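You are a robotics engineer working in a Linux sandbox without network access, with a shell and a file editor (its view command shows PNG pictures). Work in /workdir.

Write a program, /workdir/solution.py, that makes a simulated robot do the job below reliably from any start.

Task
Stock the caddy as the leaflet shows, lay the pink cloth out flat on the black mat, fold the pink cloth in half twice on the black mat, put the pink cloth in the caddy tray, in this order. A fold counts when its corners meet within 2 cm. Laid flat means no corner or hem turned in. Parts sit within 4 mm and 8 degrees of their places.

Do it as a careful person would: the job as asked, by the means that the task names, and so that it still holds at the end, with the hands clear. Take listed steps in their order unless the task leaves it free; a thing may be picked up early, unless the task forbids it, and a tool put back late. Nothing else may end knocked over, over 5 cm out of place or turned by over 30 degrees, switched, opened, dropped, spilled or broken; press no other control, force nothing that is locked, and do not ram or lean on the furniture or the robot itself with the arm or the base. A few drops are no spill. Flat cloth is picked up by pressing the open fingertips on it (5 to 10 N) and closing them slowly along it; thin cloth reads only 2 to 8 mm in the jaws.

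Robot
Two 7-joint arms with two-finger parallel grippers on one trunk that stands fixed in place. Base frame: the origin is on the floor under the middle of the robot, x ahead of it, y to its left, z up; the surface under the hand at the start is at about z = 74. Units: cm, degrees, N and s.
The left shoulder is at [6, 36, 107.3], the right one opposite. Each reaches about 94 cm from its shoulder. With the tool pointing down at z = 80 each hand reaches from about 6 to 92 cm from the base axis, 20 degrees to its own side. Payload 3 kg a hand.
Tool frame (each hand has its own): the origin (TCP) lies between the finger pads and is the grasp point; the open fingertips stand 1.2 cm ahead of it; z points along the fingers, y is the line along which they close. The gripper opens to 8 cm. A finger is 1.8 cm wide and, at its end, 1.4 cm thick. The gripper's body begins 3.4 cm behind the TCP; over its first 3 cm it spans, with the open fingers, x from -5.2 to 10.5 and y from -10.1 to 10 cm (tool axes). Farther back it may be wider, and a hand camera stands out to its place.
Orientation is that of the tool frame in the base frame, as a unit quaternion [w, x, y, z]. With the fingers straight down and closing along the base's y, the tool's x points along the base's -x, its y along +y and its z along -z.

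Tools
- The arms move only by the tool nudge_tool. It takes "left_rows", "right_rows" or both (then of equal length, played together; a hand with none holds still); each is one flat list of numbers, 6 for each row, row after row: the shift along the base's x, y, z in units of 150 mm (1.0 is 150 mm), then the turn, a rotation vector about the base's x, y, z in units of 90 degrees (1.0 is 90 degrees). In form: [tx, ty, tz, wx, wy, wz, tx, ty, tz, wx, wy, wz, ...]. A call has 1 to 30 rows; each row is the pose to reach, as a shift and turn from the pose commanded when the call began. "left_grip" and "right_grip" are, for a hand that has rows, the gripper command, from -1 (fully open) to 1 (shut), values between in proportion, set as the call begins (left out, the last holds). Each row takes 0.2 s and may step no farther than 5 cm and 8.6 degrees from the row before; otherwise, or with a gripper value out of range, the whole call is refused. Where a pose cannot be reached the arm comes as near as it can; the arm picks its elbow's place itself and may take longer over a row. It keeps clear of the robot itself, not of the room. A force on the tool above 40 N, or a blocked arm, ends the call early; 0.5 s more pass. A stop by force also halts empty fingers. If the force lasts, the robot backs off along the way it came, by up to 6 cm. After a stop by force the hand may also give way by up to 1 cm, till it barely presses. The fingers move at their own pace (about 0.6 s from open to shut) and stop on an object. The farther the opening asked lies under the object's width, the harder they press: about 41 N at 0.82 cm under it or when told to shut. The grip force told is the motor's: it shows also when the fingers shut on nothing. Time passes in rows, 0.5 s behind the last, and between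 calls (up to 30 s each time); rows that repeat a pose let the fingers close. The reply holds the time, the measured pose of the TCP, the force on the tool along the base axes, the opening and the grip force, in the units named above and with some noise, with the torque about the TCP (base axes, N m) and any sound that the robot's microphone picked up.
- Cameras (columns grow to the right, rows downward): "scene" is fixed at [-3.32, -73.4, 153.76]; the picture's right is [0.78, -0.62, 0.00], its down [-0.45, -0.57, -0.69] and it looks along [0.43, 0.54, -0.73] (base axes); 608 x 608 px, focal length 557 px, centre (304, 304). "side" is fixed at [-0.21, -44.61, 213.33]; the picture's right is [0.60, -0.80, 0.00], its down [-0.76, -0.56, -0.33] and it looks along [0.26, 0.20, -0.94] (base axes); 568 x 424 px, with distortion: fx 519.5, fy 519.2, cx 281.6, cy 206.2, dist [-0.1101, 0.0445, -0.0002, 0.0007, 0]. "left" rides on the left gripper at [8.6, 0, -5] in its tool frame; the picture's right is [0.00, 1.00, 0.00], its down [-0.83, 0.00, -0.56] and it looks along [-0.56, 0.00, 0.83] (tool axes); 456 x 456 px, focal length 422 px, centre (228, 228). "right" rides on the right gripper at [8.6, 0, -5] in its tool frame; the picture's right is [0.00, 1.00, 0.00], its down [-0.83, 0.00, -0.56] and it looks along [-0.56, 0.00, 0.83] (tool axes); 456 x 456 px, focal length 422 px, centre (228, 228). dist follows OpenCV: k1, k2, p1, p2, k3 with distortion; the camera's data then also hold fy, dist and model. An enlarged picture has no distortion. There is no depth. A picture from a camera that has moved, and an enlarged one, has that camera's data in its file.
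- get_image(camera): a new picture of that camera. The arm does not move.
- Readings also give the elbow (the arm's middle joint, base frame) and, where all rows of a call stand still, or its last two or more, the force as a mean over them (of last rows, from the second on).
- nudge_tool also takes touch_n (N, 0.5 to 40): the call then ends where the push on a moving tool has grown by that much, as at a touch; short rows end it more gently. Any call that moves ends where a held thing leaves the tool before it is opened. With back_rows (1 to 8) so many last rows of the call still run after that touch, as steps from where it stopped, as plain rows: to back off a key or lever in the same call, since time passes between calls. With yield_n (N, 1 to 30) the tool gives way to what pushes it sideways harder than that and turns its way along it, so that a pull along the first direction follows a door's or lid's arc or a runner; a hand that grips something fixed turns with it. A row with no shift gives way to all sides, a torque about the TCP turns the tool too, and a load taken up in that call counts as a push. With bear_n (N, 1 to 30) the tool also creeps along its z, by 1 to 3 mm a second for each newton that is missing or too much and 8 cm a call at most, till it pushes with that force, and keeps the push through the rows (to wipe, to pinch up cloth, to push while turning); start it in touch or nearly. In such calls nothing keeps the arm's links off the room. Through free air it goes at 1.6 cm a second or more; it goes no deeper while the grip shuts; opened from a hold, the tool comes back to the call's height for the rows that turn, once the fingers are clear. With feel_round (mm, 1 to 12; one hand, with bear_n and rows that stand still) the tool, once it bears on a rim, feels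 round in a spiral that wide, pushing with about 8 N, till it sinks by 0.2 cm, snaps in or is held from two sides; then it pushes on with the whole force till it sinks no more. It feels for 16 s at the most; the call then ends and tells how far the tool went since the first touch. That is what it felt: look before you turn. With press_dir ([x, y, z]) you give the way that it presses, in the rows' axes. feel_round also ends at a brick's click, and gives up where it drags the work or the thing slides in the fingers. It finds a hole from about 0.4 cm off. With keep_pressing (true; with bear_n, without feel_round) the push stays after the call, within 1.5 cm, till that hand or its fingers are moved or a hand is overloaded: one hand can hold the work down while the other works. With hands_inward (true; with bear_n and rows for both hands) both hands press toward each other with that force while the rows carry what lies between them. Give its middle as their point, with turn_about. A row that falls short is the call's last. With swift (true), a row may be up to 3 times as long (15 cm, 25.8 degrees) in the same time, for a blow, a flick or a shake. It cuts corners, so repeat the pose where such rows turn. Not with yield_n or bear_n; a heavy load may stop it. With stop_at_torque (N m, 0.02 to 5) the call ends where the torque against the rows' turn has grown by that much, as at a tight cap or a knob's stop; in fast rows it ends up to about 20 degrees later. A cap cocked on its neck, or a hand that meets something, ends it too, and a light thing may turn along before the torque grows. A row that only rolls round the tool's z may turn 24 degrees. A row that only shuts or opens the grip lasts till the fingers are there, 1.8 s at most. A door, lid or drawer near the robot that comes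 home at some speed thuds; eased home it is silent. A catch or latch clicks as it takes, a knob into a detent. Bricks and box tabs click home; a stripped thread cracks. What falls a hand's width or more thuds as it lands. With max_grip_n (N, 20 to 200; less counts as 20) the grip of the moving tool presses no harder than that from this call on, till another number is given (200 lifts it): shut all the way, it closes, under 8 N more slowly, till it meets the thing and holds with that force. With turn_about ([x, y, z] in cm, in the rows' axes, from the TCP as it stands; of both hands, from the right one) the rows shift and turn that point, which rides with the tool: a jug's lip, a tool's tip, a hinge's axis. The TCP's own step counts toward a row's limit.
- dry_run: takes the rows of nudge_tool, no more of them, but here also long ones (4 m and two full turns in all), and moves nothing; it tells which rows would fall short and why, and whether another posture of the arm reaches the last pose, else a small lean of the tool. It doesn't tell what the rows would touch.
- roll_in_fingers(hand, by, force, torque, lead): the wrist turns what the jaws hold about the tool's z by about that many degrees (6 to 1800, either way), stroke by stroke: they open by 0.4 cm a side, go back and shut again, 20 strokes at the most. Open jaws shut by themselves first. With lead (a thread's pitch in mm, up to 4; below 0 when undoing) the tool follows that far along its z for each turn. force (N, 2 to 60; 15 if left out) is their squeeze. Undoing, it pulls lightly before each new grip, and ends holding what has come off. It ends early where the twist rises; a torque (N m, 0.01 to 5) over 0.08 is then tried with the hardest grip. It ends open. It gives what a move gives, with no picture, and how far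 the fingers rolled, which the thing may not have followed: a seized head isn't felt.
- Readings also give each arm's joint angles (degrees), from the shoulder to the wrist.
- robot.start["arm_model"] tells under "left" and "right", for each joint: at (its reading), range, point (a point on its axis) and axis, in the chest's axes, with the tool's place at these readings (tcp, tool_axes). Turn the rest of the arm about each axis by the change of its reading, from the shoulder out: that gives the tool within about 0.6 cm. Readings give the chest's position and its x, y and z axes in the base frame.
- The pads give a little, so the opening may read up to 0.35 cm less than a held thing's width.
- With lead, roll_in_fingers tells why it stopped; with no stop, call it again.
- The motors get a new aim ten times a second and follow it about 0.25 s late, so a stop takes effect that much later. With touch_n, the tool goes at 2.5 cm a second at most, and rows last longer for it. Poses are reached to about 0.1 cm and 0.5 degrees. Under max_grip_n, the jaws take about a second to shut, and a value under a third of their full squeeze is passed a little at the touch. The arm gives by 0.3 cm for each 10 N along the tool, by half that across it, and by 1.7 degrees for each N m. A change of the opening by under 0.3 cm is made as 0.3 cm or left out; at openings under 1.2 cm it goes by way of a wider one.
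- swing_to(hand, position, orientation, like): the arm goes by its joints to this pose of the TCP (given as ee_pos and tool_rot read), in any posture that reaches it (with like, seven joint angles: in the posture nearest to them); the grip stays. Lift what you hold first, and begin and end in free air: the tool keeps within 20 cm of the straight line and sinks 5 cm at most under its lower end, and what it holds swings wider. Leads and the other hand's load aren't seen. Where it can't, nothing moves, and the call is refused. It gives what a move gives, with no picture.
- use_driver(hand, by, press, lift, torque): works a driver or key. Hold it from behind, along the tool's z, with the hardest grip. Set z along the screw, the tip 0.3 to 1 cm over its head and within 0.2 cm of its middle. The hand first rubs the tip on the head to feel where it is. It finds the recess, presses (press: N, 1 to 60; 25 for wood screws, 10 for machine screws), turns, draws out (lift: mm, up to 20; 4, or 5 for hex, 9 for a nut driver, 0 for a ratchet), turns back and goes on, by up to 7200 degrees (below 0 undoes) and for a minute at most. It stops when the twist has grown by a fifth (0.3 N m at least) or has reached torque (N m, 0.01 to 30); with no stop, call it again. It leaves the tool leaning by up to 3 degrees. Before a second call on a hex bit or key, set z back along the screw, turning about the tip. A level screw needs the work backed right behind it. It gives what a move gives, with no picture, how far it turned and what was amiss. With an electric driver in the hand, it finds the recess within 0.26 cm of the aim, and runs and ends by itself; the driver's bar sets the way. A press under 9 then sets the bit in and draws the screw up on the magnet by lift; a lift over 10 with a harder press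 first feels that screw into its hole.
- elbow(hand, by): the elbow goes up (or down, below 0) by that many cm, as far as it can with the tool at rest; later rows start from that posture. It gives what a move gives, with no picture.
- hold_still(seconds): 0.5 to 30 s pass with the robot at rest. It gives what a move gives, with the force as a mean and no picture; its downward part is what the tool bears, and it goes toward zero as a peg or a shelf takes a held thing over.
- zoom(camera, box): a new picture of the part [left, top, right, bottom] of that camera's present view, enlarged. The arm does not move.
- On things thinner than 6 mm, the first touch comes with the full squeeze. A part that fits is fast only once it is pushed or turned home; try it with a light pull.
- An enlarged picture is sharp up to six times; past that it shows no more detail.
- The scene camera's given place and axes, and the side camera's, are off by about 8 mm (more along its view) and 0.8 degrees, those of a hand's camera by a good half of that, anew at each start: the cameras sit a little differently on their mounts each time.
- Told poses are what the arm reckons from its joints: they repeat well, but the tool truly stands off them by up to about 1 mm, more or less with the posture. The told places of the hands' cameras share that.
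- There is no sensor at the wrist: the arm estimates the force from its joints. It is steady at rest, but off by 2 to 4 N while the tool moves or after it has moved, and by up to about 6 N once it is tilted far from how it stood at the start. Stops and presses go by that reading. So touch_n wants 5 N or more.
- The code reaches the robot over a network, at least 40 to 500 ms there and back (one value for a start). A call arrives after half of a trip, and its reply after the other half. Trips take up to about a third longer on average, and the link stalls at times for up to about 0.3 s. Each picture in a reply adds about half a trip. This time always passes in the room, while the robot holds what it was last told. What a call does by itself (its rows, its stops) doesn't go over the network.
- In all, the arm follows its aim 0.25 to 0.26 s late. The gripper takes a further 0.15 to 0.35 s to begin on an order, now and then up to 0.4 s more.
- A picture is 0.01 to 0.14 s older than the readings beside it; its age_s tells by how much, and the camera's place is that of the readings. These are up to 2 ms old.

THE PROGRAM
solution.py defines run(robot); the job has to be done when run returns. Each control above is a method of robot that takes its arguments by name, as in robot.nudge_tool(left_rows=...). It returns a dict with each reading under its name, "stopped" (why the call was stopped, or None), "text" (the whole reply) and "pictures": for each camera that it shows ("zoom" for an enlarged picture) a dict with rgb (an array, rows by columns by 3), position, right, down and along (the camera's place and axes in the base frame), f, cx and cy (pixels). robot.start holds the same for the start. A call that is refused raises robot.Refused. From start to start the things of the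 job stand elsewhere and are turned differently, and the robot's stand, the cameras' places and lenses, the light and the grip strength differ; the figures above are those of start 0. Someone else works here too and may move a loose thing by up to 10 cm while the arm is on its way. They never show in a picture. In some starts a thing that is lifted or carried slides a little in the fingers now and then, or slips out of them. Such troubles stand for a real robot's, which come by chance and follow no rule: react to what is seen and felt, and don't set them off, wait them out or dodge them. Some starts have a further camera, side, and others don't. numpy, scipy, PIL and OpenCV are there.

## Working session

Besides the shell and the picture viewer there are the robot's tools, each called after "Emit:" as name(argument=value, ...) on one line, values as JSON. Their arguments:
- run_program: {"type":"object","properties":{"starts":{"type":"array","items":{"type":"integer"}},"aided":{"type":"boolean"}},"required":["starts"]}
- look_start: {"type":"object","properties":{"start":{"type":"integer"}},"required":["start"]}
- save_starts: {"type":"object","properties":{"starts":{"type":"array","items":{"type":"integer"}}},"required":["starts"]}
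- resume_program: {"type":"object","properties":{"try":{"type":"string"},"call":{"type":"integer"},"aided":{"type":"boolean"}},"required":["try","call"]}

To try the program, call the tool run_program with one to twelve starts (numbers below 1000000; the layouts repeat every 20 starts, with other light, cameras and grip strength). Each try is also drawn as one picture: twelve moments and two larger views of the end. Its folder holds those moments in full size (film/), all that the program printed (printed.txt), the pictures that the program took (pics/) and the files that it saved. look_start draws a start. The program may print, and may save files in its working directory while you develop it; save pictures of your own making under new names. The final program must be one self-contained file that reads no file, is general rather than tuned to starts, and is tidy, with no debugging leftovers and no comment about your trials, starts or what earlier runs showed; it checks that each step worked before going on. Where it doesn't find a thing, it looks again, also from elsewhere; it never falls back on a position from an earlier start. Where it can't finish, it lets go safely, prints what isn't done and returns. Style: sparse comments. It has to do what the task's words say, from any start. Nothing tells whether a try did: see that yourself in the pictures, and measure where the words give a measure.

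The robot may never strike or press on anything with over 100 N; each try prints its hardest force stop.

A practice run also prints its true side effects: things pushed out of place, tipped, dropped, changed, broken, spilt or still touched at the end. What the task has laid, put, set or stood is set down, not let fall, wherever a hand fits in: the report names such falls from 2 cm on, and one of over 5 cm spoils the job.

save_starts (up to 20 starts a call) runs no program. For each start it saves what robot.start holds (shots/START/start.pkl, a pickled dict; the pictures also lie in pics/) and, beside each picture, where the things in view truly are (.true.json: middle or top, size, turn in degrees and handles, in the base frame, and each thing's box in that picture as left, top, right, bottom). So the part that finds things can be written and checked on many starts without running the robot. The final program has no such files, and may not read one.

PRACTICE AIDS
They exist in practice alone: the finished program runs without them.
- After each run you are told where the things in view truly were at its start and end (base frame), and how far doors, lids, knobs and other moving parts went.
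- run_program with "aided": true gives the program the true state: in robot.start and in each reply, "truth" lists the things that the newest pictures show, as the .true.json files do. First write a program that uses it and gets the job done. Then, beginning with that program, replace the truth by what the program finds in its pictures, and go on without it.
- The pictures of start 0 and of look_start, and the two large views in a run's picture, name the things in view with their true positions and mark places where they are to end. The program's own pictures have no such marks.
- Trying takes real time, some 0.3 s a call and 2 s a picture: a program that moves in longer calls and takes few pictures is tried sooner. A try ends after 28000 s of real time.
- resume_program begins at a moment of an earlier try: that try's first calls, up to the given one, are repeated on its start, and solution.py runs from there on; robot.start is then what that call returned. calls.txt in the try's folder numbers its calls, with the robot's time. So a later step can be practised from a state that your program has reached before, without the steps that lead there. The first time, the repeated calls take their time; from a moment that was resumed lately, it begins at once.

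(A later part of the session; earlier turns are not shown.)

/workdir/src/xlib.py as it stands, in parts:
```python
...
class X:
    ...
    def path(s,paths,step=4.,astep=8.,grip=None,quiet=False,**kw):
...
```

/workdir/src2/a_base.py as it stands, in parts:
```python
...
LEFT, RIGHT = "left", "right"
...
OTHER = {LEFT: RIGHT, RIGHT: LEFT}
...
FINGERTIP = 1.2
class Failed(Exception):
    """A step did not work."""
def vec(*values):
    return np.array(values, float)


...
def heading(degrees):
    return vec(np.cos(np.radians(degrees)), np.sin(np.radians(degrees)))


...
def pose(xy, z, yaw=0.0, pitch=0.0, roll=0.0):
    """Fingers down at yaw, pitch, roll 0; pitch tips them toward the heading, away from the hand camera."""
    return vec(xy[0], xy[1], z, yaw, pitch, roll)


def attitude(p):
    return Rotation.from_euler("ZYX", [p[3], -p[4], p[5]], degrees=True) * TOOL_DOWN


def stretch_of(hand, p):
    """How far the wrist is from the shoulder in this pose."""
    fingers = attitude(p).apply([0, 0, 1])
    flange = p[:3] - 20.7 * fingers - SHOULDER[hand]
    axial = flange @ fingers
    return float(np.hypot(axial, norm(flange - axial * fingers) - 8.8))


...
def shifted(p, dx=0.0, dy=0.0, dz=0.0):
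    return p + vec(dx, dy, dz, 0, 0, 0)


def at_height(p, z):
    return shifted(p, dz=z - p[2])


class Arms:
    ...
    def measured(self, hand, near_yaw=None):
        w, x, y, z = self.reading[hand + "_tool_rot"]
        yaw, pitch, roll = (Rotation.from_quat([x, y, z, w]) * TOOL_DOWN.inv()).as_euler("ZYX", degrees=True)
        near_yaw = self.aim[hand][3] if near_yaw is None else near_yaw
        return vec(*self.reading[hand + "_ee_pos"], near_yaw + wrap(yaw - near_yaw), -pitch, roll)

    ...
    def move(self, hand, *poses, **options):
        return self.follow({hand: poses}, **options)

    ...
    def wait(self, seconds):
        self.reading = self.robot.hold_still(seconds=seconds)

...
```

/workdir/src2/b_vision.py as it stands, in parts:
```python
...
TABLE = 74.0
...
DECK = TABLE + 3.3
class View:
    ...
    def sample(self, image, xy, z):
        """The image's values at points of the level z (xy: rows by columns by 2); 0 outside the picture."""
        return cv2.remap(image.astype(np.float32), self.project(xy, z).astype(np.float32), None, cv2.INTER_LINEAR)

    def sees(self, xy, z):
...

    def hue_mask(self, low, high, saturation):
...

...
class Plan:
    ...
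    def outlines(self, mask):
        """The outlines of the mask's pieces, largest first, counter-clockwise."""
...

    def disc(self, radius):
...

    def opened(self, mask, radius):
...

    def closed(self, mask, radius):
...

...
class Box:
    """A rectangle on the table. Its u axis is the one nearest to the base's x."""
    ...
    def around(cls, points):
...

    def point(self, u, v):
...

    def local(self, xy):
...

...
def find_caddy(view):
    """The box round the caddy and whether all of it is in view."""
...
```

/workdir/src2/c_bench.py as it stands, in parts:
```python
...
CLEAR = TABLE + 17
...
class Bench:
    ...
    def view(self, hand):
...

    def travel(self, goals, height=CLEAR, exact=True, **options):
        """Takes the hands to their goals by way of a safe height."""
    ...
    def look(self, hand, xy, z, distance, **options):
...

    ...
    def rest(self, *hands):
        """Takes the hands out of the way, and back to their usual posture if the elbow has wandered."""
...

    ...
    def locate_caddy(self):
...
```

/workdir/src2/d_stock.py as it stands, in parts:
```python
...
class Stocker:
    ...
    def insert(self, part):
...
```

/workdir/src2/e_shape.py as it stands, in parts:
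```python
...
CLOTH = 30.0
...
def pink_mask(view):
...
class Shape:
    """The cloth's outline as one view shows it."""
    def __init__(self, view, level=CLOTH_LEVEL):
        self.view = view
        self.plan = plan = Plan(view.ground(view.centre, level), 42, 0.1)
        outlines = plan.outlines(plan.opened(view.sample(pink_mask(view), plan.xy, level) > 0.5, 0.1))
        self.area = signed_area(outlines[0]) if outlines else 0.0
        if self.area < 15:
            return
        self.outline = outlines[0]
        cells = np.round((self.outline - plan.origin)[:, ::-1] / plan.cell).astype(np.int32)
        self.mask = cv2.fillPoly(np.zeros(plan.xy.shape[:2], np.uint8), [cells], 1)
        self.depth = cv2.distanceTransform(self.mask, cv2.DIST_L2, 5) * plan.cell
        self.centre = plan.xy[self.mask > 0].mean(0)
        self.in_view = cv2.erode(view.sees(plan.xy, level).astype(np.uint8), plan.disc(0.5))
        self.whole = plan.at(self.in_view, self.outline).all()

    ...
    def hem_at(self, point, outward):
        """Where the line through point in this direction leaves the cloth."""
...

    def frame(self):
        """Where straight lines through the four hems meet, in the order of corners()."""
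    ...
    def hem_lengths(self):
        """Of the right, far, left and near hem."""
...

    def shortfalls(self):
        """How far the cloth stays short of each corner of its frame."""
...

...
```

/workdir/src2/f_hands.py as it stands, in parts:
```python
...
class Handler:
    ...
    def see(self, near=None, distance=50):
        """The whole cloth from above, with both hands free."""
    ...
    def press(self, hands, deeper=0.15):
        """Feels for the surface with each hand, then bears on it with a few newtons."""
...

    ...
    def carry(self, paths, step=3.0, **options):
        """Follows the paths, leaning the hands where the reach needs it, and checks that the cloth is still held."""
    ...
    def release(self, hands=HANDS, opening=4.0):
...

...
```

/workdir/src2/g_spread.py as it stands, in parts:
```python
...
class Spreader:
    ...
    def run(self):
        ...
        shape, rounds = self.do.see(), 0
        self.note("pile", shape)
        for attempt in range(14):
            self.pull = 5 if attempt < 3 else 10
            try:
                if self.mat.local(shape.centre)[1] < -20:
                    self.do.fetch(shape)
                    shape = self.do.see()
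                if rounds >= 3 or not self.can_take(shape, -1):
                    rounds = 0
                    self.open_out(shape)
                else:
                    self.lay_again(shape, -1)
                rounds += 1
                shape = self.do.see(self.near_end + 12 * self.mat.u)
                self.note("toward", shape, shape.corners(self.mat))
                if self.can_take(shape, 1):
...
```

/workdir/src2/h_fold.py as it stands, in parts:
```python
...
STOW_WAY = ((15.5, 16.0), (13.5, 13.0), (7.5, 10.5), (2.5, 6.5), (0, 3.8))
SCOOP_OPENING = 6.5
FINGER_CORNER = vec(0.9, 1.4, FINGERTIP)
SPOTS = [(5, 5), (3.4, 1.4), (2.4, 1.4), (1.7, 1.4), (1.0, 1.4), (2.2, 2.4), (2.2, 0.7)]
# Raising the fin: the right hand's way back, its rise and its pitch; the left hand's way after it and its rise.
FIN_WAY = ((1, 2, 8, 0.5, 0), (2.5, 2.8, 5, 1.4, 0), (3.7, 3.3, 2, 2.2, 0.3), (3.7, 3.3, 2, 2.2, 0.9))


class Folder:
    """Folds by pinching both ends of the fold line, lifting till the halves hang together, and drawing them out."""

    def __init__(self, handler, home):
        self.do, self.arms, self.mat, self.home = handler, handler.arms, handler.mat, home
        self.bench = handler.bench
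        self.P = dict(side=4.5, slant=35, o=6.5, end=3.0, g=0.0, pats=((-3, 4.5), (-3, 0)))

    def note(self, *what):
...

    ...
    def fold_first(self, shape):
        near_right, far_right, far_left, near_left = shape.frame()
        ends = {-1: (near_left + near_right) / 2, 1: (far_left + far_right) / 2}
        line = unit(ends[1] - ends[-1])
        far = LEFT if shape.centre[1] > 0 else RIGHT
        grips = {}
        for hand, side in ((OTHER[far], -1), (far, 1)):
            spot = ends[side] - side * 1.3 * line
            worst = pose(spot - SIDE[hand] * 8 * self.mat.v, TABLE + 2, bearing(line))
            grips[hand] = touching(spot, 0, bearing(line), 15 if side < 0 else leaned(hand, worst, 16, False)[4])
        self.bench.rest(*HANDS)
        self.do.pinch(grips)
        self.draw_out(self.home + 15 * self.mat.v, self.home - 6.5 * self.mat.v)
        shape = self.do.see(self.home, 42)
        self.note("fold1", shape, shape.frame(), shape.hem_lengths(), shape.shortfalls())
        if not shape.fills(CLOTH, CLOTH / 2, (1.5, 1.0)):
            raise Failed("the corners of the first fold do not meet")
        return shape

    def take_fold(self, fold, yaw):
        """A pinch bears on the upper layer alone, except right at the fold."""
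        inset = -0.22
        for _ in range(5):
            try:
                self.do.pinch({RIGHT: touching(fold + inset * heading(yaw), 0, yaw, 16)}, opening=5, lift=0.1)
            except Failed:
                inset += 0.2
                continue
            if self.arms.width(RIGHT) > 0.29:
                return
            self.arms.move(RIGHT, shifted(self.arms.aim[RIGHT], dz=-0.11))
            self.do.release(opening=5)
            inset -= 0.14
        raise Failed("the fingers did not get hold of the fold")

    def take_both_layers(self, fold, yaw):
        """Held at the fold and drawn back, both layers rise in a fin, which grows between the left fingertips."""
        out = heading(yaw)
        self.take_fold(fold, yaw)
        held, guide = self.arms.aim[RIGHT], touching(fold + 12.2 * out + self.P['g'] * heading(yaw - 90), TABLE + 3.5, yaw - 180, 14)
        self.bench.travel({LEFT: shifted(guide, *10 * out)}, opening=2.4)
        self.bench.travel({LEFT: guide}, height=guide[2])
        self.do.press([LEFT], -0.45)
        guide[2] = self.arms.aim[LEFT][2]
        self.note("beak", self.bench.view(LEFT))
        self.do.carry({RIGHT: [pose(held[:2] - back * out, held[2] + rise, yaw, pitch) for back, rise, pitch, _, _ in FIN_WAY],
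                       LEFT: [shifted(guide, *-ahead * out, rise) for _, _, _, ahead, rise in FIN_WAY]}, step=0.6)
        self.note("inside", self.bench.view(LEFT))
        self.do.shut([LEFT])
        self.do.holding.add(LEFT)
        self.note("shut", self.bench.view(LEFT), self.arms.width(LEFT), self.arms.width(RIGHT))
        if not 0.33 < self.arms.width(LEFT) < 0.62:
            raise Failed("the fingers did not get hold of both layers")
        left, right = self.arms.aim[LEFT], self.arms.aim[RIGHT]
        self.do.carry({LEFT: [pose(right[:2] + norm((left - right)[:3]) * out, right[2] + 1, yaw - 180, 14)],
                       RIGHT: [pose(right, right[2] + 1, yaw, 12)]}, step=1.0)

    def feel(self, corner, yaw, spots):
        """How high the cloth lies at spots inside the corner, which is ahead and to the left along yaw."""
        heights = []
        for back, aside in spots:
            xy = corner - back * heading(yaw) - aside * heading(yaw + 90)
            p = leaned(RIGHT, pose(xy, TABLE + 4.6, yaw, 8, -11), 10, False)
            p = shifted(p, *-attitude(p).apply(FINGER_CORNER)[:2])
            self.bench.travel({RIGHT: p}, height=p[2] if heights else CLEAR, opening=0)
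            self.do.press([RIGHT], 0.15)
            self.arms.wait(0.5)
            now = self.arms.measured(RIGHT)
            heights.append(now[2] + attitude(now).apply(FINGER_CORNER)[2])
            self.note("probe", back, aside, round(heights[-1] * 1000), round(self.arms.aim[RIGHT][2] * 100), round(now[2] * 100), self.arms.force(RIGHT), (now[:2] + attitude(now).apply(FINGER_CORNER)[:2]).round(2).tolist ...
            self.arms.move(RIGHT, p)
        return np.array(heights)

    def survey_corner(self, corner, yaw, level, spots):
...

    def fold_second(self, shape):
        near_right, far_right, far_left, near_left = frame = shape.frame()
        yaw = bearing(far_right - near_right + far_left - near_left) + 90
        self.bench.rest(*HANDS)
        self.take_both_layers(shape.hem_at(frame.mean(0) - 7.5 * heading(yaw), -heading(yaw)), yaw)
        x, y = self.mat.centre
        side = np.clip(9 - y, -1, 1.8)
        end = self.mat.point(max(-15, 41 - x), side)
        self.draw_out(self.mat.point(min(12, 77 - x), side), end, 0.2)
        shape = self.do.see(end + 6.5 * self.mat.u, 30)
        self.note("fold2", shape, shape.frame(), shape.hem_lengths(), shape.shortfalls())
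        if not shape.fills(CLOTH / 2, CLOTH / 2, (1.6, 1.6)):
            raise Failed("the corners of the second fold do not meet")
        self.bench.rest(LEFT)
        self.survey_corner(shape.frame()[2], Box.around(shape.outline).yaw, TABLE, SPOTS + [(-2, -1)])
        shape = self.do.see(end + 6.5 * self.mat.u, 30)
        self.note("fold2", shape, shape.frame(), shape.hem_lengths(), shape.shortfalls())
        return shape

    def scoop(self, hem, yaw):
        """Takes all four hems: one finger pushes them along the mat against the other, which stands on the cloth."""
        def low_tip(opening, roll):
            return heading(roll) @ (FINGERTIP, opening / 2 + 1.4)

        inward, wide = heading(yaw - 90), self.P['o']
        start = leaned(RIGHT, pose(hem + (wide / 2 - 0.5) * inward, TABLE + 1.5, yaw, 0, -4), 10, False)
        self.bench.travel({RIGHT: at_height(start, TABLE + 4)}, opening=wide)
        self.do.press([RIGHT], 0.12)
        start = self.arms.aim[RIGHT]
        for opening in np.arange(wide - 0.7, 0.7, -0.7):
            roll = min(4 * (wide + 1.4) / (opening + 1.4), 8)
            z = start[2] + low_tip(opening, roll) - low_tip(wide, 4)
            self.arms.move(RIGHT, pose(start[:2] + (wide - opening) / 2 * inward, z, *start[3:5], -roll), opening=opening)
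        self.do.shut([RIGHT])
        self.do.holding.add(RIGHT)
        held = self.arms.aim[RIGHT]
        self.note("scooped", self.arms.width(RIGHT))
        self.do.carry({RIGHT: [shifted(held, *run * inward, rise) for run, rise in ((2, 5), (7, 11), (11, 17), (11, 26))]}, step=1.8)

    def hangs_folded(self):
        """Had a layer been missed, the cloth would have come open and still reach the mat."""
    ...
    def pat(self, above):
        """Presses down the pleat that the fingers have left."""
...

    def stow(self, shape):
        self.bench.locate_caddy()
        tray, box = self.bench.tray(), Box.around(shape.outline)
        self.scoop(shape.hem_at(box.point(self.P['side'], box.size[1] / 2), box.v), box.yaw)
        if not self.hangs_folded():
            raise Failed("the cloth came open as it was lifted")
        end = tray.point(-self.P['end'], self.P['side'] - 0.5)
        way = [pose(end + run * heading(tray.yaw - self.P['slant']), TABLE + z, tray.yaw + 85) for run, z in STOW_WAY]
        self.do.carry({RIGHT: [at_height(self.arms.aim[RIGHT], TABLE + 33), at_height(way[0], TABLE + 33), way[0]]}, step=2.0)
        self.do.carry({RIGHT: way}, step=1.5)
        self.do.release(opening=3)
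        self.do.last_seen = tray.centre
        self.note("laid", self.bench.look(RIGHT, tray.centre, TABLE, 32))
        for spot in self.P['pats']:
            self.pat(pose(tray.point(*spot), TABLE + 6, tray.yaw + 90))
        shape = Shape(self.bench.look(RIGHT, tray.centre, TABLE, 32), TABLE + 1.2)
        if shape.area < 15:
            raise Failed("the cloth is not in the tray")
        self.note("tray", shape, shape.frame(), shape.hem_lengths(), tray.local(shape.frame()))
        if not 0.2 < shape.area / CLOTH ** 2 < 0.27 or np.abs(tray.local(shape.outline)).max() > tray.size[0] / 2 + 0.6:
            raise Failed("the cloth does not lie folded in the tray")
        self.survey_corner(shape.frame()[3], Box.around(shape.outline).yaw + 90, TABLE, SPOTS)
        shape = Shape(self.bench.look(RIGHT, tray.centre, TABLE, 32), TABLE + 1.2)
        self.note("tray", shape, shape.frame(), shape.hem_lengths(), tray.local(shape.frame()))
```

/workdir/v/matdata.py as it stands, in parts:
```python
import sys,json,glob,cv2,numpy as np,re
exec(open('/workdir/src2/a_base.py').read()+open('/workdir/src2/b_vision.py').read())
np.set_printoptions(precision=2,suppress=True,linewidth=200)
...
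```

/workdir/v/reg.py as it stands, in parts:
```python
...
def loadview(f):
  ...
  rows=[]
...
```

View /workdir/v/m.png

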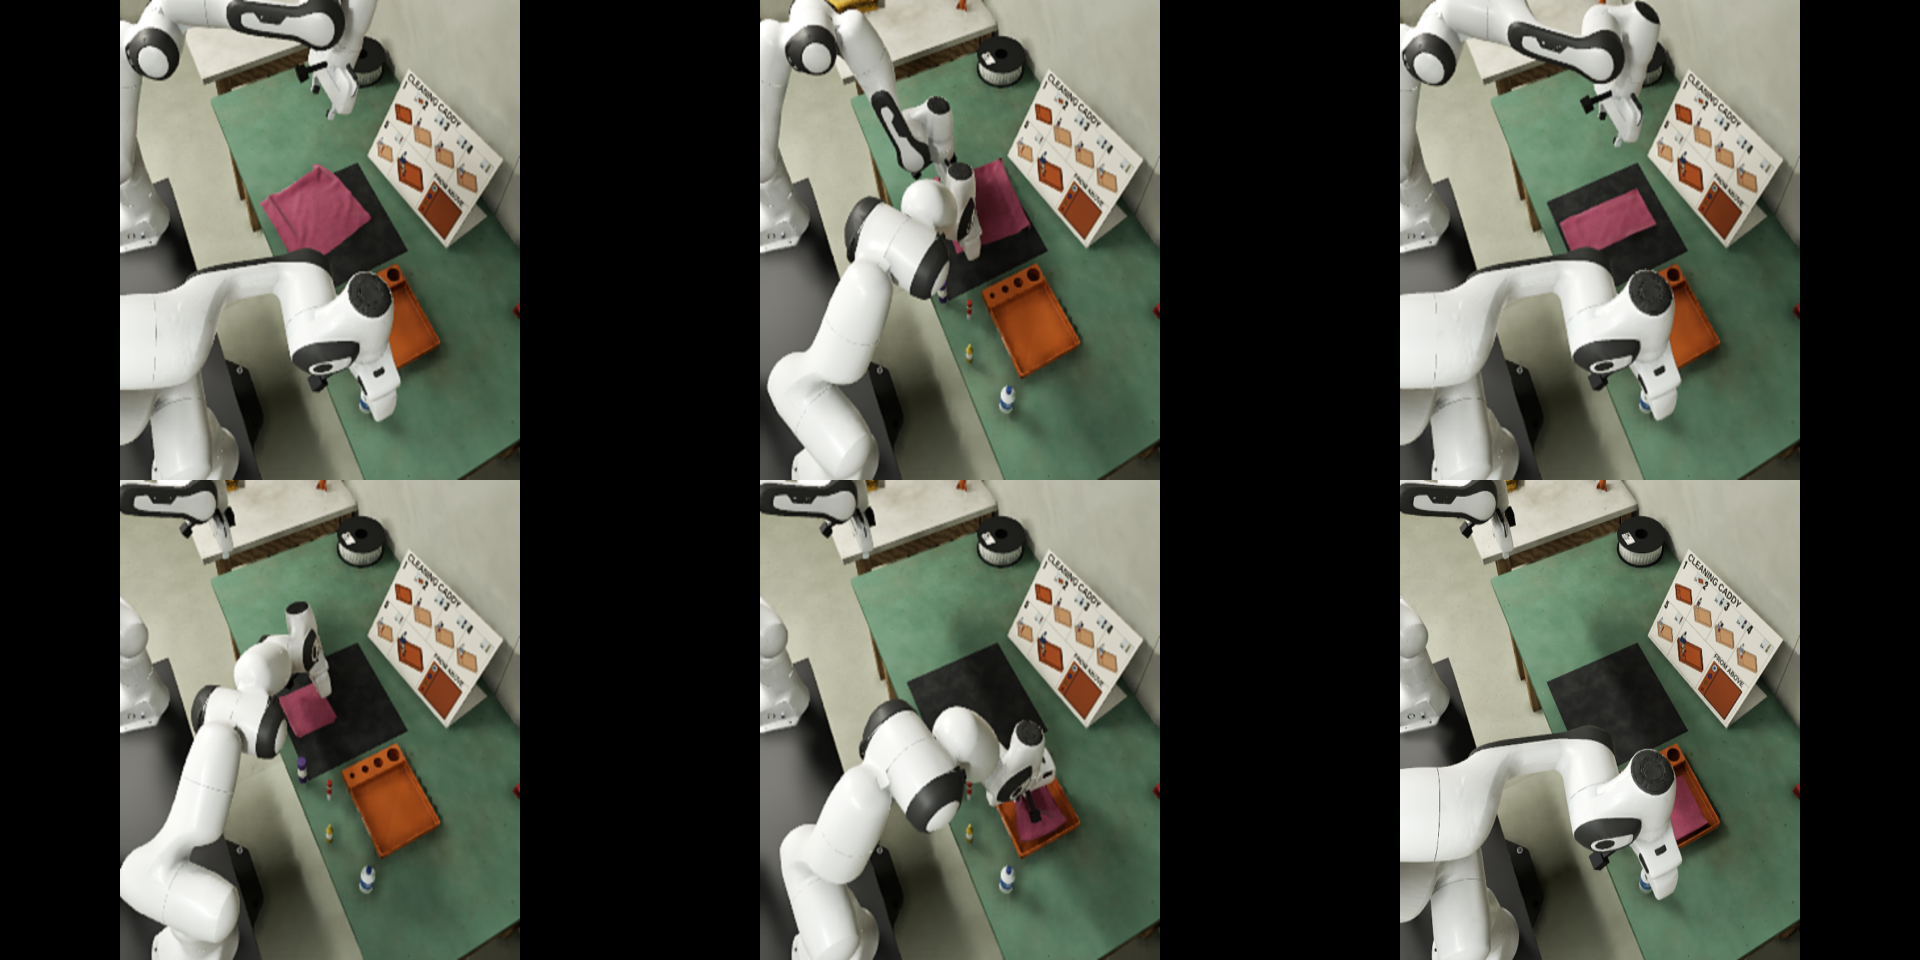

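```bash
cd /workdir; cp src2/h_fold.py src2/x_fold_111.txt; python3 - <<'E'
s=open('src2/h_fold.py').read()
def rep(a,b):
    global s
    assert s.count(a)==1,(a,s.count(a))
    s=s.replace(a,b)
rep("""        self.P = dict(side=4.5, slant=35, o=6.5, end=3.0, g=0.0, pats=((-3, 4.5), (-3, 0)))\n""","")
rep("""SCOOP_OPENING = 6.5
FINGER_CORNER = vec(0.9, 1.4, FINGERTIP)
SPOTS = [(5, 5), (3.4, 1.4), (2.4, 1.4), (1.7, 1.4), (1.0, 1.4), (2.2, 2.4), (2.2, 0.7)]
""","""SCOOP_OPENING = 6.5
""")
rep("""(3.7, 3.3, 2, 2.2, 0.9))
""","""(3.7, 3.3, 2, 2.2, 0.9))
# Where the folded cloth is pressed, as distances from the two hems that meet at its open corner.
PRESSES = ((5, 5), (3.4, 1.4), (2.4, 1.4), (2.2, 0.7), (1.7, 1.4), (1.0, 1.4))
FINGER_CORNER = vec(0.9, 1.4, FINGERTIP)
""")
rep(" + self.P['g'] * heading(yaw - 90)","")
a=s.index("    def feel(self"); b=s.index("    def fold_second")
s=s[:a]+s[b:]
rep("""        self.bench.rest(LEFT)
        self.survey_corner(shape.frame()[2], Box.around(shape.outline).yaw, TABLE, SPOTS + [(-2, -1)])
        shape = self.do.see(end + 6.5 * self.mat.u, 30)
        self.note("fold2", shape, shape.frame(), shape.hem_lengths(), shape.shortfalls())
        return shape
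""",'''        return shape

    def press_corner(self, corner, ahead, yaw):
        """Presses the open corner flat. Returns whether it is as thick as four layers that all reach it."""
        spots = [corner - back * heading(ahead) - aside * heading(ahead + 90) for back, aside in PRESSES]
        tipped = pose((0, 0), TABLE + 4.6, yaw, 9, -11)
        goals = [shifted(tipped, *xy - attitude(tipped).apply(FINGER_CORNER)[:2]) for xy in spots]
        hand = RIGHT if stretch_of(RIGHT, goals[-1]) < 67 else LEFT
        self.bench.rest(OTHER[hand])
        heights = []
        for goal in goals:
            self.bench.travel({hand: goal}, height=goal[2] if heights else CLEAR, opening=0)
            self.do.press([hand])
            self.arms.wait(1.0)
            now = self.arms.measured(hand)
            heights.append(now[2] + attitude(now).apply(FINGER_CORNER)[2])
            self.arms.move(hand, goal)
        extra = np.array(heights[-2:]) - heights[0]
        print(f"cloth: the open corner feels {10 * extra.mean():+.1f} mm thicker than the middle")
        return extra.mean() > 0.045 and extra.max() < 0.22

    def neat_on_mat(self, shape):
        yaw = Box.around(shape.outline).yaw
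        return self.press_corner(shape.frame()[2], yaw, yaw)

    def neat_in_tray(self, shape):
        """The hand keeps short of the tray's near wall and of the parts that stand beside the corner."""
        tray = self.bench.tray()
        corner = tray.point(*np.clip(tray.local(shape.frame()[3]), -9, 7.2))
        return self.press_corner(corner, Box.around(shape.outline).yaw + 90, tray.yaw + 90)
''')
rep("heading(yaw - 90), self.P['o']","heading(yaw - 90), SCOOP_OPENING")
a=s.index("    def stow(self")
s=s[:a]+'''    def stow(self, centre):
        self.bench.locate_caddy()
        shape = self.do.see(centre, 30)
        self.note("fold2", shape, shape.frame(), shape.hem_lengths(), shape.shortfalls())
        tray, box = self.bench.tray(), Box.around(shape.outline)
        self.bench.rest(LEFT)
        self.scoop(shape.hem_at(box.point(4.5, box.size[1] / 2), box.v), box.yaw)
        if not self.hangs_folded():
            raise Failed("the cloth came open as it was lifted")
        end = tray.point(-3, 3.7)
        way = [pose(end + run * heading(tray.yaw - 35), TABLE + z, tray.yaw + 85) for run, z in STOW_WAY]
        self.do.carry({RIGHT: [at_height(self.arms.aim[RIGHT], TABLE + 33), at_height(way[0], TABLE + 33), way[0]]}, step=2.0)
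        self.do.carry({RIGHT: way}, step=1.5)
        self.do.release(opening=3)
        self.do.last_seen = tray.centre
        for v in (4.2, 0):
            self.pat(pose(tray.point(-3, v), TABLE + 6, tray.yaw + 90))
        return self.see_in_tray()

    def see_in_tray(self):
        self.bench.locate_caddy()
        tray = self.bench.tray()
        shape = Shape(self.bench.look(RIGHT, tray.centre, TABLE, 32), TABLE + 1.2)
        if shape.area < 15:
            raise Failed("the cloth is not in the tray")
        self.note("tray", shape, shape.frame(), shape.hem_lengths(), tray.local(shape.frame()))
        if not 0.2 < shape.area / CLOTH ** 2 < 0.27 or np.abs(tray.local(shape.outline)).max() > tray.size[0] / 2 + 0.6:
            raise Failed("the cloth does not lie folded in the tray")
        return shape
'''
open('src2/h_fold.py','w').write(s)
s=open('src2/g_spread.py').read()
rep("if rounds >= 3 or not","if rounds >= (5 if shape.area > 0.88 * CLOTH ** 2 else 3) or not")
open('src2/g_spread.py','w').write(s)
E
cat src2/b_vision.py; sed -n 28,128p src2/d_stock.py
```

```text
# ---------------------------------------------------------------- pictures

TABLE = 74.0
MAT_TOP = TABLE + 0.3
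DECK = TABLE + 3.3


class View:
    """A picture of a hand camera. mount is the camera's shift and turn from its told place, in its own axes."""

    def __init__(self, picture, mount, opening=8.0):
        self.rgb = np.asarray(picture["rgb"], np.float32)[..., :3]
        self.smooth = cv2.GaussianBlur(self.rgb, (0, 0), 0.8)
        self.hsv = cv2.cvtColor(self.smooth, cv2.COLOR_RGB2HSV)
        self.f = picture["f"]
        self.centre = vec(picture["cx"], picture["cy"]) - 0.5
        self.told_place = vec(*picture["position"])
        self.told_axes = np.array([picture["right"], picture["down"], picture["along"]], float).T
        self.remount(mount)
        rows, cols = np.indices(self.rgb.shape[:2])
        across, down = np.abs(cols - self.centre[0]) / self.f, (rows - self.centre[1]) / self.f
        self.clear = (down < 0.27) | (across < (opening / 2 - 0.4) / 11)

    def remount(self, mount):
        self.place = self.told_place + self.told_axes @ mount[:3]
        self.axes = self.told_axes @ Rotation.from_rotvec(mount[3:], degrees=True).as_matrix()

    def project(self, xy, z):
        xy = np.asarray(xy, float)
        points = np.concatenate([xy, np.broadcast_to(z, xy.shape[:-1])[..., None]], -1)
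        local = (points - self.place) @ self.axes
        return self.centre + self.f * local[..., :2] / np.maximum(local[..., 2:], 1e-3)

    def ground(self, pixels, z):
        flat = (np.asarray(pixels, float) - self.centre) / self.f
        rays = np.concatenate([flat, np.ones_like(flat[..., :1])], -1) @ self.axes.T
        return self.place[:2] + rays[..., :2] * ((z - self.place[2]) / np.minimum(rays[..., 2], -1e-3))[..., None]

    def sample(self, image, xy, z):
        """The image's values at points of the level z (xy: rows by columns by 2); 0 outside the picture."""
        return cv2.remap(image.astype(np.float32), self.project(xy, z).astype(np.float32), None, cv2.INTER_LINEAR)

    def sees(self, xy, z):
        return self.sample(self.clear, xy, z) > 0.99

    def hue_mask(self, low, high, saturation):
        hue, sat, value = cv2.split(self.hsv)
        return ((hue - low) % 360 <= (high - low) % 360) & (sat > saturation) & (value > 20) & self.clear

    def table_mask(self):
        return self.hue_mask(72, 190, 0.1)

    def dark_mask(self):
        """What is dark and grey; a shadow on the table keeps the table's tint."""
        red, green, _ = cv2.split(self.smooth)
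        table, tint = self.table_mask(), (green - red) / (green + red + 1)
        if table.sum() < 500:
            return np.zeros_like(table)
        lit = table & (green > 0.7 * np.percentile(green[table], 97))
        grey = (np.ptp(self.smooth, axis=2) < 0.24 * self.hsv[..., 2] + 2) & (tint < np.median(tint[lit]) - 0.06)
        return grey & (green < 0.68 * np.median(green[lit])) & self.clear


class Plan:
    """A grid over a part of a level plane; rows run along x and columns along y."""

    def __init__(self, centre, half, cell):
        self.cell = cell
        self.origin = np.asarray(centre, float) - half
        steps = np.arange(int(2 * half / cell) + 1) * cell
        self.xy = self.origin + np.stack(np.meshgrid(steps, steps, indexing="ij"), -1)

    def outlines(self, mask):
        """The outlines of the mask's pieces, largest first, counter-clockwise."""
        found, _ = cv2.findContours(mask.astype(np.uint8), cv2.RETR_EXTERNAL, cv2.CHAIN_APPROX_NONE)
        found = [self.origin + c[:, 0, ::-1] * self.cell for c in sorted(found, key=cv2.contourArea, reverse=True)]
        return [c if signed_area(c) > 0 else c[::-1] for c in found if len(c) > 8]

    def disc(self, radius):
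        n = 2 * int(round(radius / self.cell)) + 1
        return cv2.getStructuringElement(cv2.MORPH_ELLIPSE, (n, n))

    def opened(self, mask, radius):
        return cv2.morphologyEx(mask.astype(np.uint8), cv2.MORPH_OPEN, self.disc(radius)) > 0

    def closed(self, mask, radius):
        return cv2.morphologyEx(mask.astype(np.uint8), cv2.MORPH_CLOSE, self.disc(radius)) > 0

    def at(self, image, xy):
        index = np.clip(np.round((np.asarray(xy) - self.origin) / self.cell).astype(int), 0, len(image) - 1)
        return image[index[..., 0], index[..., 1]]


def signed_area(outline):
    return float(cross(outline, np.roll(outline, -1, 0)).sum() / 2)


class Box:
    """A rectangle on the table. Its u axis is the one nearest to the base's x."""

    def __init__(self, centre, yaw, size):
        quarter = round(yaw / 90)
        self.centre = np.asarray(centre, float)
        self.yaw = yaw - 90 * quarter
        self.size = np.asarray(size, float)[::-1 if quarter % 2 else 1]
        self.u, self.v = heading(self.yaw), heading(self.yaw + 90)

    @classmethod
    def around(cls, points):
        centre, size, yaw = cv2.minAreaRect(np.asarray(points, np.float32))
        return cls(centre, yaw, size)

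    def point(self, u, v):
        return self.centre + np.multiply.outer(u, self.u) + np.multiply.outer(v, self.v)

    def local(self, xy):
        return (np.asarray(xy) - self.centre) @ np.array([self.u, self.v]).T

    def sides(self):
        """The outward normal, distance from the middle and half length of each side."""
        a, b = self.size / 2
        return [(self.u, a, b), (self.v, b, a), (-self.u, a, b), (-self.v, b, a)]


def find_mat(views):
    """The box round the largest dark patch that the table surrounds, and whether all of it was in view."""
    plan = Plan((60, 0), 75, 0.4)
    dark = sum(v.sample(v.dark_mask(), plan.xy, MAT_TOP) for v in views)
    table = sum(v.sample(v.table_mask(), plan.xy, MAT_TOP) for v in views)
    seen = sum(v.sees(plan.xy, MAT_TOP).astype(int) for v in views)
    best, best_score = (None, False), 0
    for outline in plan.outlines(plan.opened(dark > 0.45 * np.maximum(seen, 1), 2.0))[:6]:
        box = Box.around(outline)
        rims = [box.centre + n * (d + 1.8) + np.outer(np.linspace(-h, h, 20), (-n[1], n[0])) for n, d, h in box.sides()]
        framed = [np.mean(plan.at(table, rim) > 0.5) for rim in rims]
        score = signed_area(outline) * np.mean(framed) ** 2
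        if box.size.max() < 48 and score > max(best_score, 30):
            best, best_score = (box, min(framed) > 0.3 and box.size.min() > 0.9 * box.size.max()), score
    return best


def mat_edge_pixels(view, mat, window):
    """For each side of the mat, the pixels at which its edge shows against the table."""
    across = np.arange(-window - 0.6, window + 0.6, 0.04)
    dark, table = view.dark_mask(), view.table_mask()
    found = []
    for normal, distance, half in mat.sides():
        along = np.arange(-half + 2, half - 2, 0.8)
        xy = mat.centre + np.outer(along, (-normal[1], normal[0]))[:, None] + np.outer(distance + across, normal)
        green = view.sample(view.rgb[..., 1], xy, MAT_TOP)
        inside, outside = view.sample(dark, xy, MAT_TOP), view.sample(table, xy, MAT_TOP)
        slope = ndimage.gaussian_filter1d(green, 2.5, axis=1, order=1)
        fit = (np.roll(inside, 12, 1) > 0.9) & (np.roll(outside, -12, 1) > 0.9)
        slope = np.where(fit, slope, 0)[:, 14:-14]
        peak = slope.argmax(1)
        good = slope.max(1) > 1.5
        found.append(view.project(xy[np.arange(len(xy)), peak + 14][good], MAT_TOP))
    return found


def calibrate(views, mat, mounts):
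    """Fits the hand cameras' mounts and the mat's place so that all views agree on the mat's edges."""
    def unpack(x):
        return Box(x[12:14], x[14], x[15:17]), {LEFT: x[:6], RIGHT: x[6:12]}

    def residuals(x):
        box, trial = unpack(x)
        errors = [x[:12] / 0.45]
        for (hand, view), sides in zip(views, edges):
            view.remount(trial[hand])
            for (normal, distance, _), pixels in zip(box.sides(), sides):
                flank_shows = (view.place[:2] - box.centre) @ normal > distance
                xy = view.ground(pixels, TABLE if flank_shows else MAT_TOP)
                errors.append(((xy - box.centre) @ normal - distance) / 0.15)
        return np.concatenate(errors)

    x = np.concatenate([mounts[LEFT], mounts[RIGHT], mat.centre, [mat.yaw], mat.size])
    for window in (2.2, 0.6):
        mat, mounts = unpack(x)
        for hand, view in views:
            view.remount(mounts[hand])
        edges = [mat_edge_pixels(view, mat, window) for _, view in views]
        x = optimize.least_squares(residuals, x, loss="soft_l1", f_scale=1.0).x
    errors = np.abs(residuals(x)[12:]) * 0.15
    sound = min(sum(map(len, side)) for side in zip(*edges)) > 10 and abs(x[15] - x[16]) < 1
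    return (*unpack(x), float(np.median(errors)) if sound else np.inf)


def find_caddy(view):
    """The box round the caddy and whether all of it is in view."""
    plan = Plan(view.ground(view.centre, DECK), 45, 0.2)
    orange = view.sample(view.hue_mask(8, 42, 0.5), plan.xy, DECK) > 0.5
    inner = cv2.erode(view.sees(plan.xy, DECK).astype(np.uint8), plan.disc(0.6))
    for outline in plan.outlines(plan.opened(plan.closed(orange, 0.6), 1.6))[:1]:
        if signed_area(outline) > 60:
            return Box.around(outline), plan.at(inner, outline).mean() > 0.97
    return None, False


def find_hole(view, near, radius, search):
    """The middle of the hole of this radius in the caddy's deck within search of near, or None."""
    plan = Plan(near, search + radius + 1, 0.08)
    light = np.log(view.sample(view.smooth[..., :2].sum(2), plan.xy, DECK) + 20)
    deck = view.sample(view.hue_mask(8, 46, 0.4), plan.xy, DECK)
    spokes = np.array([heading(a) for a in np.arange(0, 360, 10)])
    score = np.zeros_like(light)
    for spoke in spokes:
        inner, outer = (tuple(-np.round(spoke * (radius + d) / plan.cell).astype(int)) for d in (-0.16, 0.16))
        step = np.roll(light, outer, (0, 1)) - np.roll(light, inner, (0, 1))
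        score += np.clip(step / 0.25, -1, 1) * np.roll(deck, outer, (0, 1)) / len(spokes)
    score[np.linalg.norm(plan.xy - near, axis=2) > search] = 0
    if score.max() < 0.65:
        return None
    centre = plan.xy.reshape(-1, 2)[score.argmax()]
    xy = centre + spokes[:, None] * (radius + np.arange(-0.45, 0.45, 0.02))[:, None]
    slope = ndimage.gaussian_filter1d(view.sample(view.rgb[..., :2].sum(2), xy, DECK), 2.5, axis=1, order=1)[:, 8:-8]
    rim = xy[np.arange(len(xy)), slope.argmax(1) + 8]
    fit = optimize.least_squares(lambda c: np.linalg.norm(rim - c[:2], axis=1) - c[2], [*centre, radius],
                                 loss="cauchy", f_scale=0.03).x
    return fit[:2] if abs(fit[2] - radius) < 0.12 else None


# cap: heights and radii of the coloured top; grip: the TCP's height over the part's foot; hole: its hole's radius
Part = namedtuple("Part", "name hue saturation cap diameter height grip hole")
PARTS = (
    Part("spray bottle", (200, 242), 0.3, ((10.1, 0.72), (11.5, 0.72)), 3.8, 11.5, 8.4, 2.0),
    Part("glue stick", (246, 305), 0.2, ((5.8, 1.35), (9.2, 1.35)), 2.7, 9.2, 8.5, 1.45),
    Part("oil dropper", (33, 66), 0.42, ((5.2, 0.95), (6.2, 0.95), (8.8, 0.3)), 1.9, 8.8, 6.1, 1.05),
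    Part("tube of needles", (345, 15), 0.42, ((3.4, 0.7), (8.6, 0.75)), 1.5, 8.6, 7.0, 0.8),
)


def part_mask(view, part):
    low, high = part.hue
    orange = view.hue_mask(12, 40, 0.6)
    if 30 < low < 60 and orange.sum() > 4000:
        low = max(low, np.median(view.hsv[orange][:, 0]) + 8)
    return view.hue_mask(low, high, part.saturation)


def find_part(view, part, foot=TABLE):
    """Places where the part may stand, best first, each with how well a patch of its colour matches its cap."""
    level = foot + np.mean([z for z, _ in part.cap])
    scale = view.f / norm(view.place - vec(*view.ground(view.centre, level), level))
    gap = cv2.getStructuringElement(cv2.MORPH_ELLIPSE, (2 * int(0.2 * scale) + 1,) * 2)
    mask = cv2.morphologyEx(part_mask(view, part).astype(np.uint8), cv2.MORPH_CLOSE, gap)
    mask = cv2.morphologyEx(mask, cv2.MORPH_OPEN, gap)
    _, labels, stats, centroids = cv2.connectedComponentsWithStats(mask)
    ring = np.array([heading(a) for a in range(0, 360, 15)])
    places = []
    for k in np.argsort(-stats[1:, cv2.CC_STAT_AREA])[:8] + 1:
        area = stats[k, cv2.CC_STAT_AREA]
        target = xy = view.ground(centroids[k], level)
        if area < 20 or norm(xy - view.place[:2]) > 70:
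            continue
        for _ in range(3):
            cap = np.concatenate([view.project(xy + r * ring, foot + z) for z, r in part.cap])
            hull = cv2.convexHull(cap.astype(np.float32))
            m = cv2.moments(hull)
            xy = xy + target - view.ground(vec(m["m10"], m["m01"]) / m["m00"], level)
        model = cv2.fillConvexPoly(np.zeros_like(mask), np.round(hull * 16).astype(np.int32), 1, shift=4) > 0
        common = (model & (labels == k)).sum()
        places.append((xy, common / (max(model.sum(), m["m00"]) + area - common)))
    return sorted((p for p in places if p[1] > 0.12), key=lambda p: -p[1])

    def overview(self):
        view = self.bench.locate_caddy()
        for part in PARTS:
            hole = find_hole(view, self.bench.caddy.centre, part.hole, 15)
            if hole is not None:
                self.holes[part] = hole
            places = self.loose(view, part)
            if places:
                self.places[part] = places[0]
        self.last_overview = view

    def loose(self, view, part):
        return [xy for xy, _ in find_part(view, part) if not self.bench.in_caddy(xy)]

    def look_down(self, xy, z, yaw=0.0):
        return self.bench.look(RIGHT, xy, z, 23, yaw=yaw, above=(0, 20))

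    def stock(self, part):
        if part not in self.holes:
            raise Failed("its hole was not seen")
        view = self.look_down(self.holes[part], DECK + 2)
        if self.seated(view, part):
            return
        hole = find_hole(view, self.holes[part], part.hole, 2.0)
        if hole is None:
            raise Failed("its hole is not where it was")
        self.holes[part] = hole
        self.pick(part, *self.locate(part))
        self.insert(part)
        if not self.seated(self.look_down(hole, DECK + 2), part):
            raise Failed("it does not stand in its hole")
        self.places[part] = hole

    def seated(self, view, part):
        return any(match > 0.5 and norm(xy - self.holes[part]) < 0.7 for xy, match in find_part(view, part, HOLE_FLOOR))

    def candidates(self, part):
        yield from self.loose(self.last_overview, part)[:3]
        for u, v in ((-16, 0), (-12, -22), (-12, 22), (5, -24), (8, 20)):
            yield from self.loose(self.bench.look(RIGHT, self.bench.caddy.point(u, v), TABLE, 44), part)[:2]

    def locate(self, part):
        """Where the part stands, seen from straight above, and the yaw to take it with."""
        for xy in self.candidates(part):
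            for _ in range(3):
                yaw = self.grasp_yaw(part, xy)
                view = self.look_down(xy, TABLE + part.height - 2, yaw)
                found = [(p, match) for p, match in find_part(view, part) if match > 0.3 and not self.bench.in_caddy(p)]
                if not found:
                    break
                xy, match = found[0]
                if norm(xy - view.place[:2]) < 1.2:
                    if match > 0.62:
                        return xy, yaw
                    break
        raise Failed("it was not found standing")

    def neighbours(self, part):
        return [(xy, other) for other, xy in self.places.items() if other != part]

    def grasp_yaw(self, part, xy):
        """The yaw nearest to straight ahead at which the fingers keep clear of the other parts."""
        def room(yaw):
            tips = [xy + side * (part.diameter / 2 + d) * heading(yaw + 90) for side in (-1, 1) for d in (1.5, 3)]
            return min([2.2] + [norm(t - q) - other.diameter / 2 for t in tips for q, other in self.neighbours(part)])
        return max(range(-45, 135, 15), key=lambda yaw: room(yaw) - abs(yaw) / 300)

    def pick(self, part, xy, yaw):
        grasp = pose(xy, TABLE + part.grip, yaw)
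        self.bench.travel({RIGHT: at_height(grasp, TABLE + 15)}, height=TABLE + 15, opening=part.diameter + 2)
        if not any(norm(p - xy) < 1.1 for p, _ in find_part(self.bench.view(RIGHT), part)):
            raise Failed("it has been moved")
        self.arms.settle(RIGHT)
        if self.arms.move(RIGHT, grasp, step=1.0, touch_n=6):
            raise Failed("the fingers met something on the way down")
        self.arms.set_opening([RIGHT], 0, rows=3)
        if abs(self.arms.width(RIGHT) - part.diameter) > 0.5:
            raise Failed(f"the jaws closed to {self.arms.width(RIGHT)} cm")

    def check_hold(self, part):
        if self.arms.width(RIGHT) < part.diameter - 0.6:
            raise Failed("it slipped out of the fingers")

    def insert(self, part):
        start, hole = self.arms.aim[RIGHT], self.holes[part]
        way = np.linspace(start[:2], hole, 30)
        tops = [HOLE_FLOOR + other.height for q, other in self.neighbours(part)
                if np.linalg.norm(way - q, axis=1).min() < 5.5]
        height = max(tops + [DECK]) + 1.5 + part.grip
        self.bench.travel({RIGHT: pose(hole, DECK + 0.7 + part.grip, self.bench.caddy.yaw)}, height=height, step=3)
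        self.check_hold(part)
        self.arms.settle(RIGHT)
        bottom = HOLE_FLOOR + part.grip
        self.arms.move(RIGHT, at_height(self.arms.aim[RIGHT], bottom - 0.5), step=0.3, touch_n=6)
        for radius in (4, 8):
            if self.arms.aim[RIGHT][2] < bottom + 1.2:
                break
            self.arms.move(RIGHT, self.arms.aim[RIGHT], bear_n=10, feel_round=radius)
            self.check_hold(part)
        self.arms.set_opening([RIGHT], part.diameter + 1.2, rows=2)
```

```bash
cd /workdir; grep -h -A8 "^FAILED cloth: the cloth does not lie\|^FAILED cloth: the cloth is not" runs/097_*/log.txt | cut -c1-190 | head -50; python3 - <<'E'
s=open('/workdir/src2/b_vision.py').read()
a="""    orange = view.sample(view.hue_mask(8, 42, 0.5), plan.xy, DECK) > 0.5
    inner = cv2.erode(view.sees(plan.xy, DECK).astype(np.uint8), plan.disc(0.6))
    for outline in plan.outlines(plan.opened(plan.closed(orange, 0.6), 1.6))[:1]:
"""
b="""    orange = plan.closed(view.sample(view.hue_mask(8, 42, 0.5), plan.xy, DECK) > 0.5, 0.6)
    cloth = view.sample(pink_mask(view), plan.xy, DECK) > 0.5
    for rim in plan.outlines(orange)[:3]:
        orange |= cloth & (plan.filled(cv2.convexHull(rim.astype(np.float32))[:, 0]) > 0)
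    inner = cv2.erode(view.sees(plan.xy, DECK).astype(np.uint8), plan.disc(0.6))
    for outline in plan.outlines(plan.opened(plan.closed(orange, 0.6), 1.6))[:1]:
"""
assert a in s; s=s.replace(a,b)
a="    def disc(self, radius):"
s=s.replace(a,'''    def filled(self, outline):
        cells = np.round((outline - self.origin)[:, ::-1] / self.cell).astype(np.int32)
        return cv2.fillPoly(np.zeros(self.xy.shape[:2], np.uint8), [cells], 1)

'''+a)
open('/workdir/src2/b_vision.py','w').write(s)
s=open('/workdir/src2/e_shape.py').read()
a="""        cells = np.round((self.outline - plan.origin)[:, ::-1] / plan.cell).astype(np.int32)
        self.mask = cv2.fillPoly(np.zeros(plan.xy.shape[:2], np.uint8), [cells], 1)
"""
assert a in s; s=s.replace(a,"        self.mask = plan.filled(self.outline)\n")
open('/workdir/src2/e_shape.py','w').write(s)
E
cat > v/fc.py <<'E'
import sys; sys.path.insert(0,'/workdir/v')
from reg import *
for f in sorted(glob.glob('/workdir/runs/097*/n*_tray.pkl')+glob.glob('/workdir/runs/097*/n*_pile.pkl')+glob.glob('/workdir/runs/11[01]*/n*_tray.pkl')):
    v,c=loadview(f)
    if 'pile' in f and 'n00' in f: continue
    b,w=find_caddy(v)
    print(f[14:],None if b is None else (b.centre,b.size,round(b.yaw,1),w))
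E
python3 v/fc.py
```

```text
097_start100/n13_tray.pkl (array([ 49.8, -41.9]), array([ 19.6,  24.6]), -0.0, np.False_)
097_start101/n17_pile.pkl None
097_start101/n34_pile.pkl None
097_start101/n47_pile.pkl None
097_start101/n65_pile.pkl None
097_start102/n14_pile.pkl None
097_start102/n29_pile.pkl None
097_start102/n40_pile.pkl None
097_start102/n57_pile.pkl None
097_start103/n14_pile.pkl (array([ 67.7, -10.9]), array([ 15.8,   5.6]), 0.0, np.False_)
097_start103/n36_tray.pkl (array([ 69.8, -22.7]), array([ 19.6,  23. ]), 0.0, np.False_)
097_start105/n13_pile.pkl (array([52.7, -6.6]), array([ 15.6,   7.3]), -3.0, np.False_)
097_start105/n28_tray.pkl (array([ 54.8, -17.1]), array([ 19.4,  24.8]), 0.0, np.False_)
097_start106/n13_tray.pkl (array([ 59.8, -46.7]), array([ 19.6,  25.2]), 0.0, np.False_)
097_start107/n13_tray.pkl (array([ 50.8, -31.8]), array([ 17.4,  24.8]), 0.0, np.False_)
097_start111/n11_pile.pkl (array([ 50.2, -27.4]), array([ 11. ,   8.4]), 0.0, np.False_)
097_start111/n22_pile.pkl None
097_start111/n40_tray.pkl (array([ 54.7, -36.9]), array([ 19.6,  24.8]), 0.0, np.False_)
097_start112/n13_tray.pkl (array([ 54.6, -56.8]), array([ 19.8,  25. ]), 0.0, np.False_)
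097_start113/n13_tray.pkl (array([ 54.8, -46.9]), array([ 19.6,  25. ]), 0.0, np.False_)
097_start114/n11_pile.pkl None
097_start114/n26_pile.pkl None
097_start114/n42_pile.pkl None
097_start114/n52_pile.pkl None
097_start118/n25_tray.pkl (array([ 64.7, -36.7]), array([ 19.7,  25.1]), -0.8, np.False_)
110_start146/n17_tray.pkl (array([ 59.5, -46.8]), array([ 20.2,  25. ]), -0.0, np.False_)
110_start147/n19_tray.pkl (array([ 49.8, -31.8]), array([ 19.6,  24.8]), 0.0, np.False_)
110_start148/n36_tray.pkl (array([ 59.8, -26.8]), array([ 19.8,  25. ]), 0.0, np.False_)
110_start149/n19_tray.pkl (array([ 54.6, -26.8]), array([ 19.6,  24.8]), 0.0, np.False_)
110_start151/n20_tray.pkl (array([ 54.8, -36.9]), array([ 19.6,  24.8]), 0.0, np.False_)
110_start152/n15_tray.pkl (array([ 54.7, -56.7]), array([ 19.8,  25. ]), 0.0, np.False_)
110_start153/n19_tray.pkl (array([ 54.8, -46.7]), array([ 19.6,  25. ]), 0.0, np.False_)
110_start154/n16_tray.pkl (array([ 64.6, -41.7]), array([ 19.8,  24.8]), 0.0, np.False_)
110_start155/n15_tray.pkl (array([ 59.8, -46.7]), array([ 19.8,  24.8]), 0.0, np.False_)
111_start160/n22_tray.pkl (array([ 49.7, -41.9]), array([ 19.8,  25. ]), 0.0, np.False_)
111_start160/n25_tray.pkl (array([ 49.6, -41.9]), array([ 19.8,  25. ]), 0.0, np.False_)
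111_start161/n19_tray.pkl (array([ 59.7, -41.9]), array([ 19.4,  24.8]), 0.0, np.False_)
111_start161/n22_tray.pkl (array([ 59.8, -41.8]), array([ 19.4,  24.8]), 0.0, np.False_)
111_start162/n20_tray.pkl (array([ 64.7, -26.9]), array([ 19.6,  25. ]), 0.0, np.False_)
111_start162/n23_tray.pkl (array([ 64.7, -26.8]), array([ 19.8,  25. ]), 0.0, np.False_)
111_start164/n17_tray.pkl (array([ 64.8, -26.8]), array([ 19.8,  25.2]), 0.0, np.False_)
111_start164/n20_tray.pkl (array([ 64.8, -26.7]), array([ 19.6,  25. ]), 0.0, np.False_)
111_start165/n21_tray.pkl (array([ 54.8, -16.7]), array([ 19.4,  24.8]), 0.0, np.False_)
111_start165/n24_tray.pkl (array([ 54.8, -16.8]), array([ 19.4,  24.8]), 0.0, np.False_)
111_start166/n16_tray.pkl (array([ 59.7, -46.9]), array([ 19.6,  24.8]), 0.0, np.False_)
111_start166/n19_tray.pkl (array([ 59.6, -46.7]), array([ 19.4,  24.6]), 0.0, np.False_)
111_start168/n16_tray.pkl (array([ 59.7, -26.9]), array([ 19.6,  24.8]), 0.0, np.False_)
111_start168/n19_tray.pkl (array([ 59.6, -26.8]), array([ 19.4,  24.6]), 0.0, np.False_)
111_start170/n22_tray.pkl (array([ 54.6, -26.8]), array([ 19.8,  25. ]), 0.0, np.False_)
111_start170/n25_tray.pkl (array([ 54.7, -26.9]), array([ 19.8,  25. ]), 0.0, np.False_)
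111_start171/n18_tray.pkl (array([ 54.6, -36.9]), array([ 19.6,  24.8]), 0.0, np.False_)
111_start171/n21_tray.pkl (array([ 54.7, -36.9]), array([ 19.8,  24.8]), -0.0, np.False_)
```

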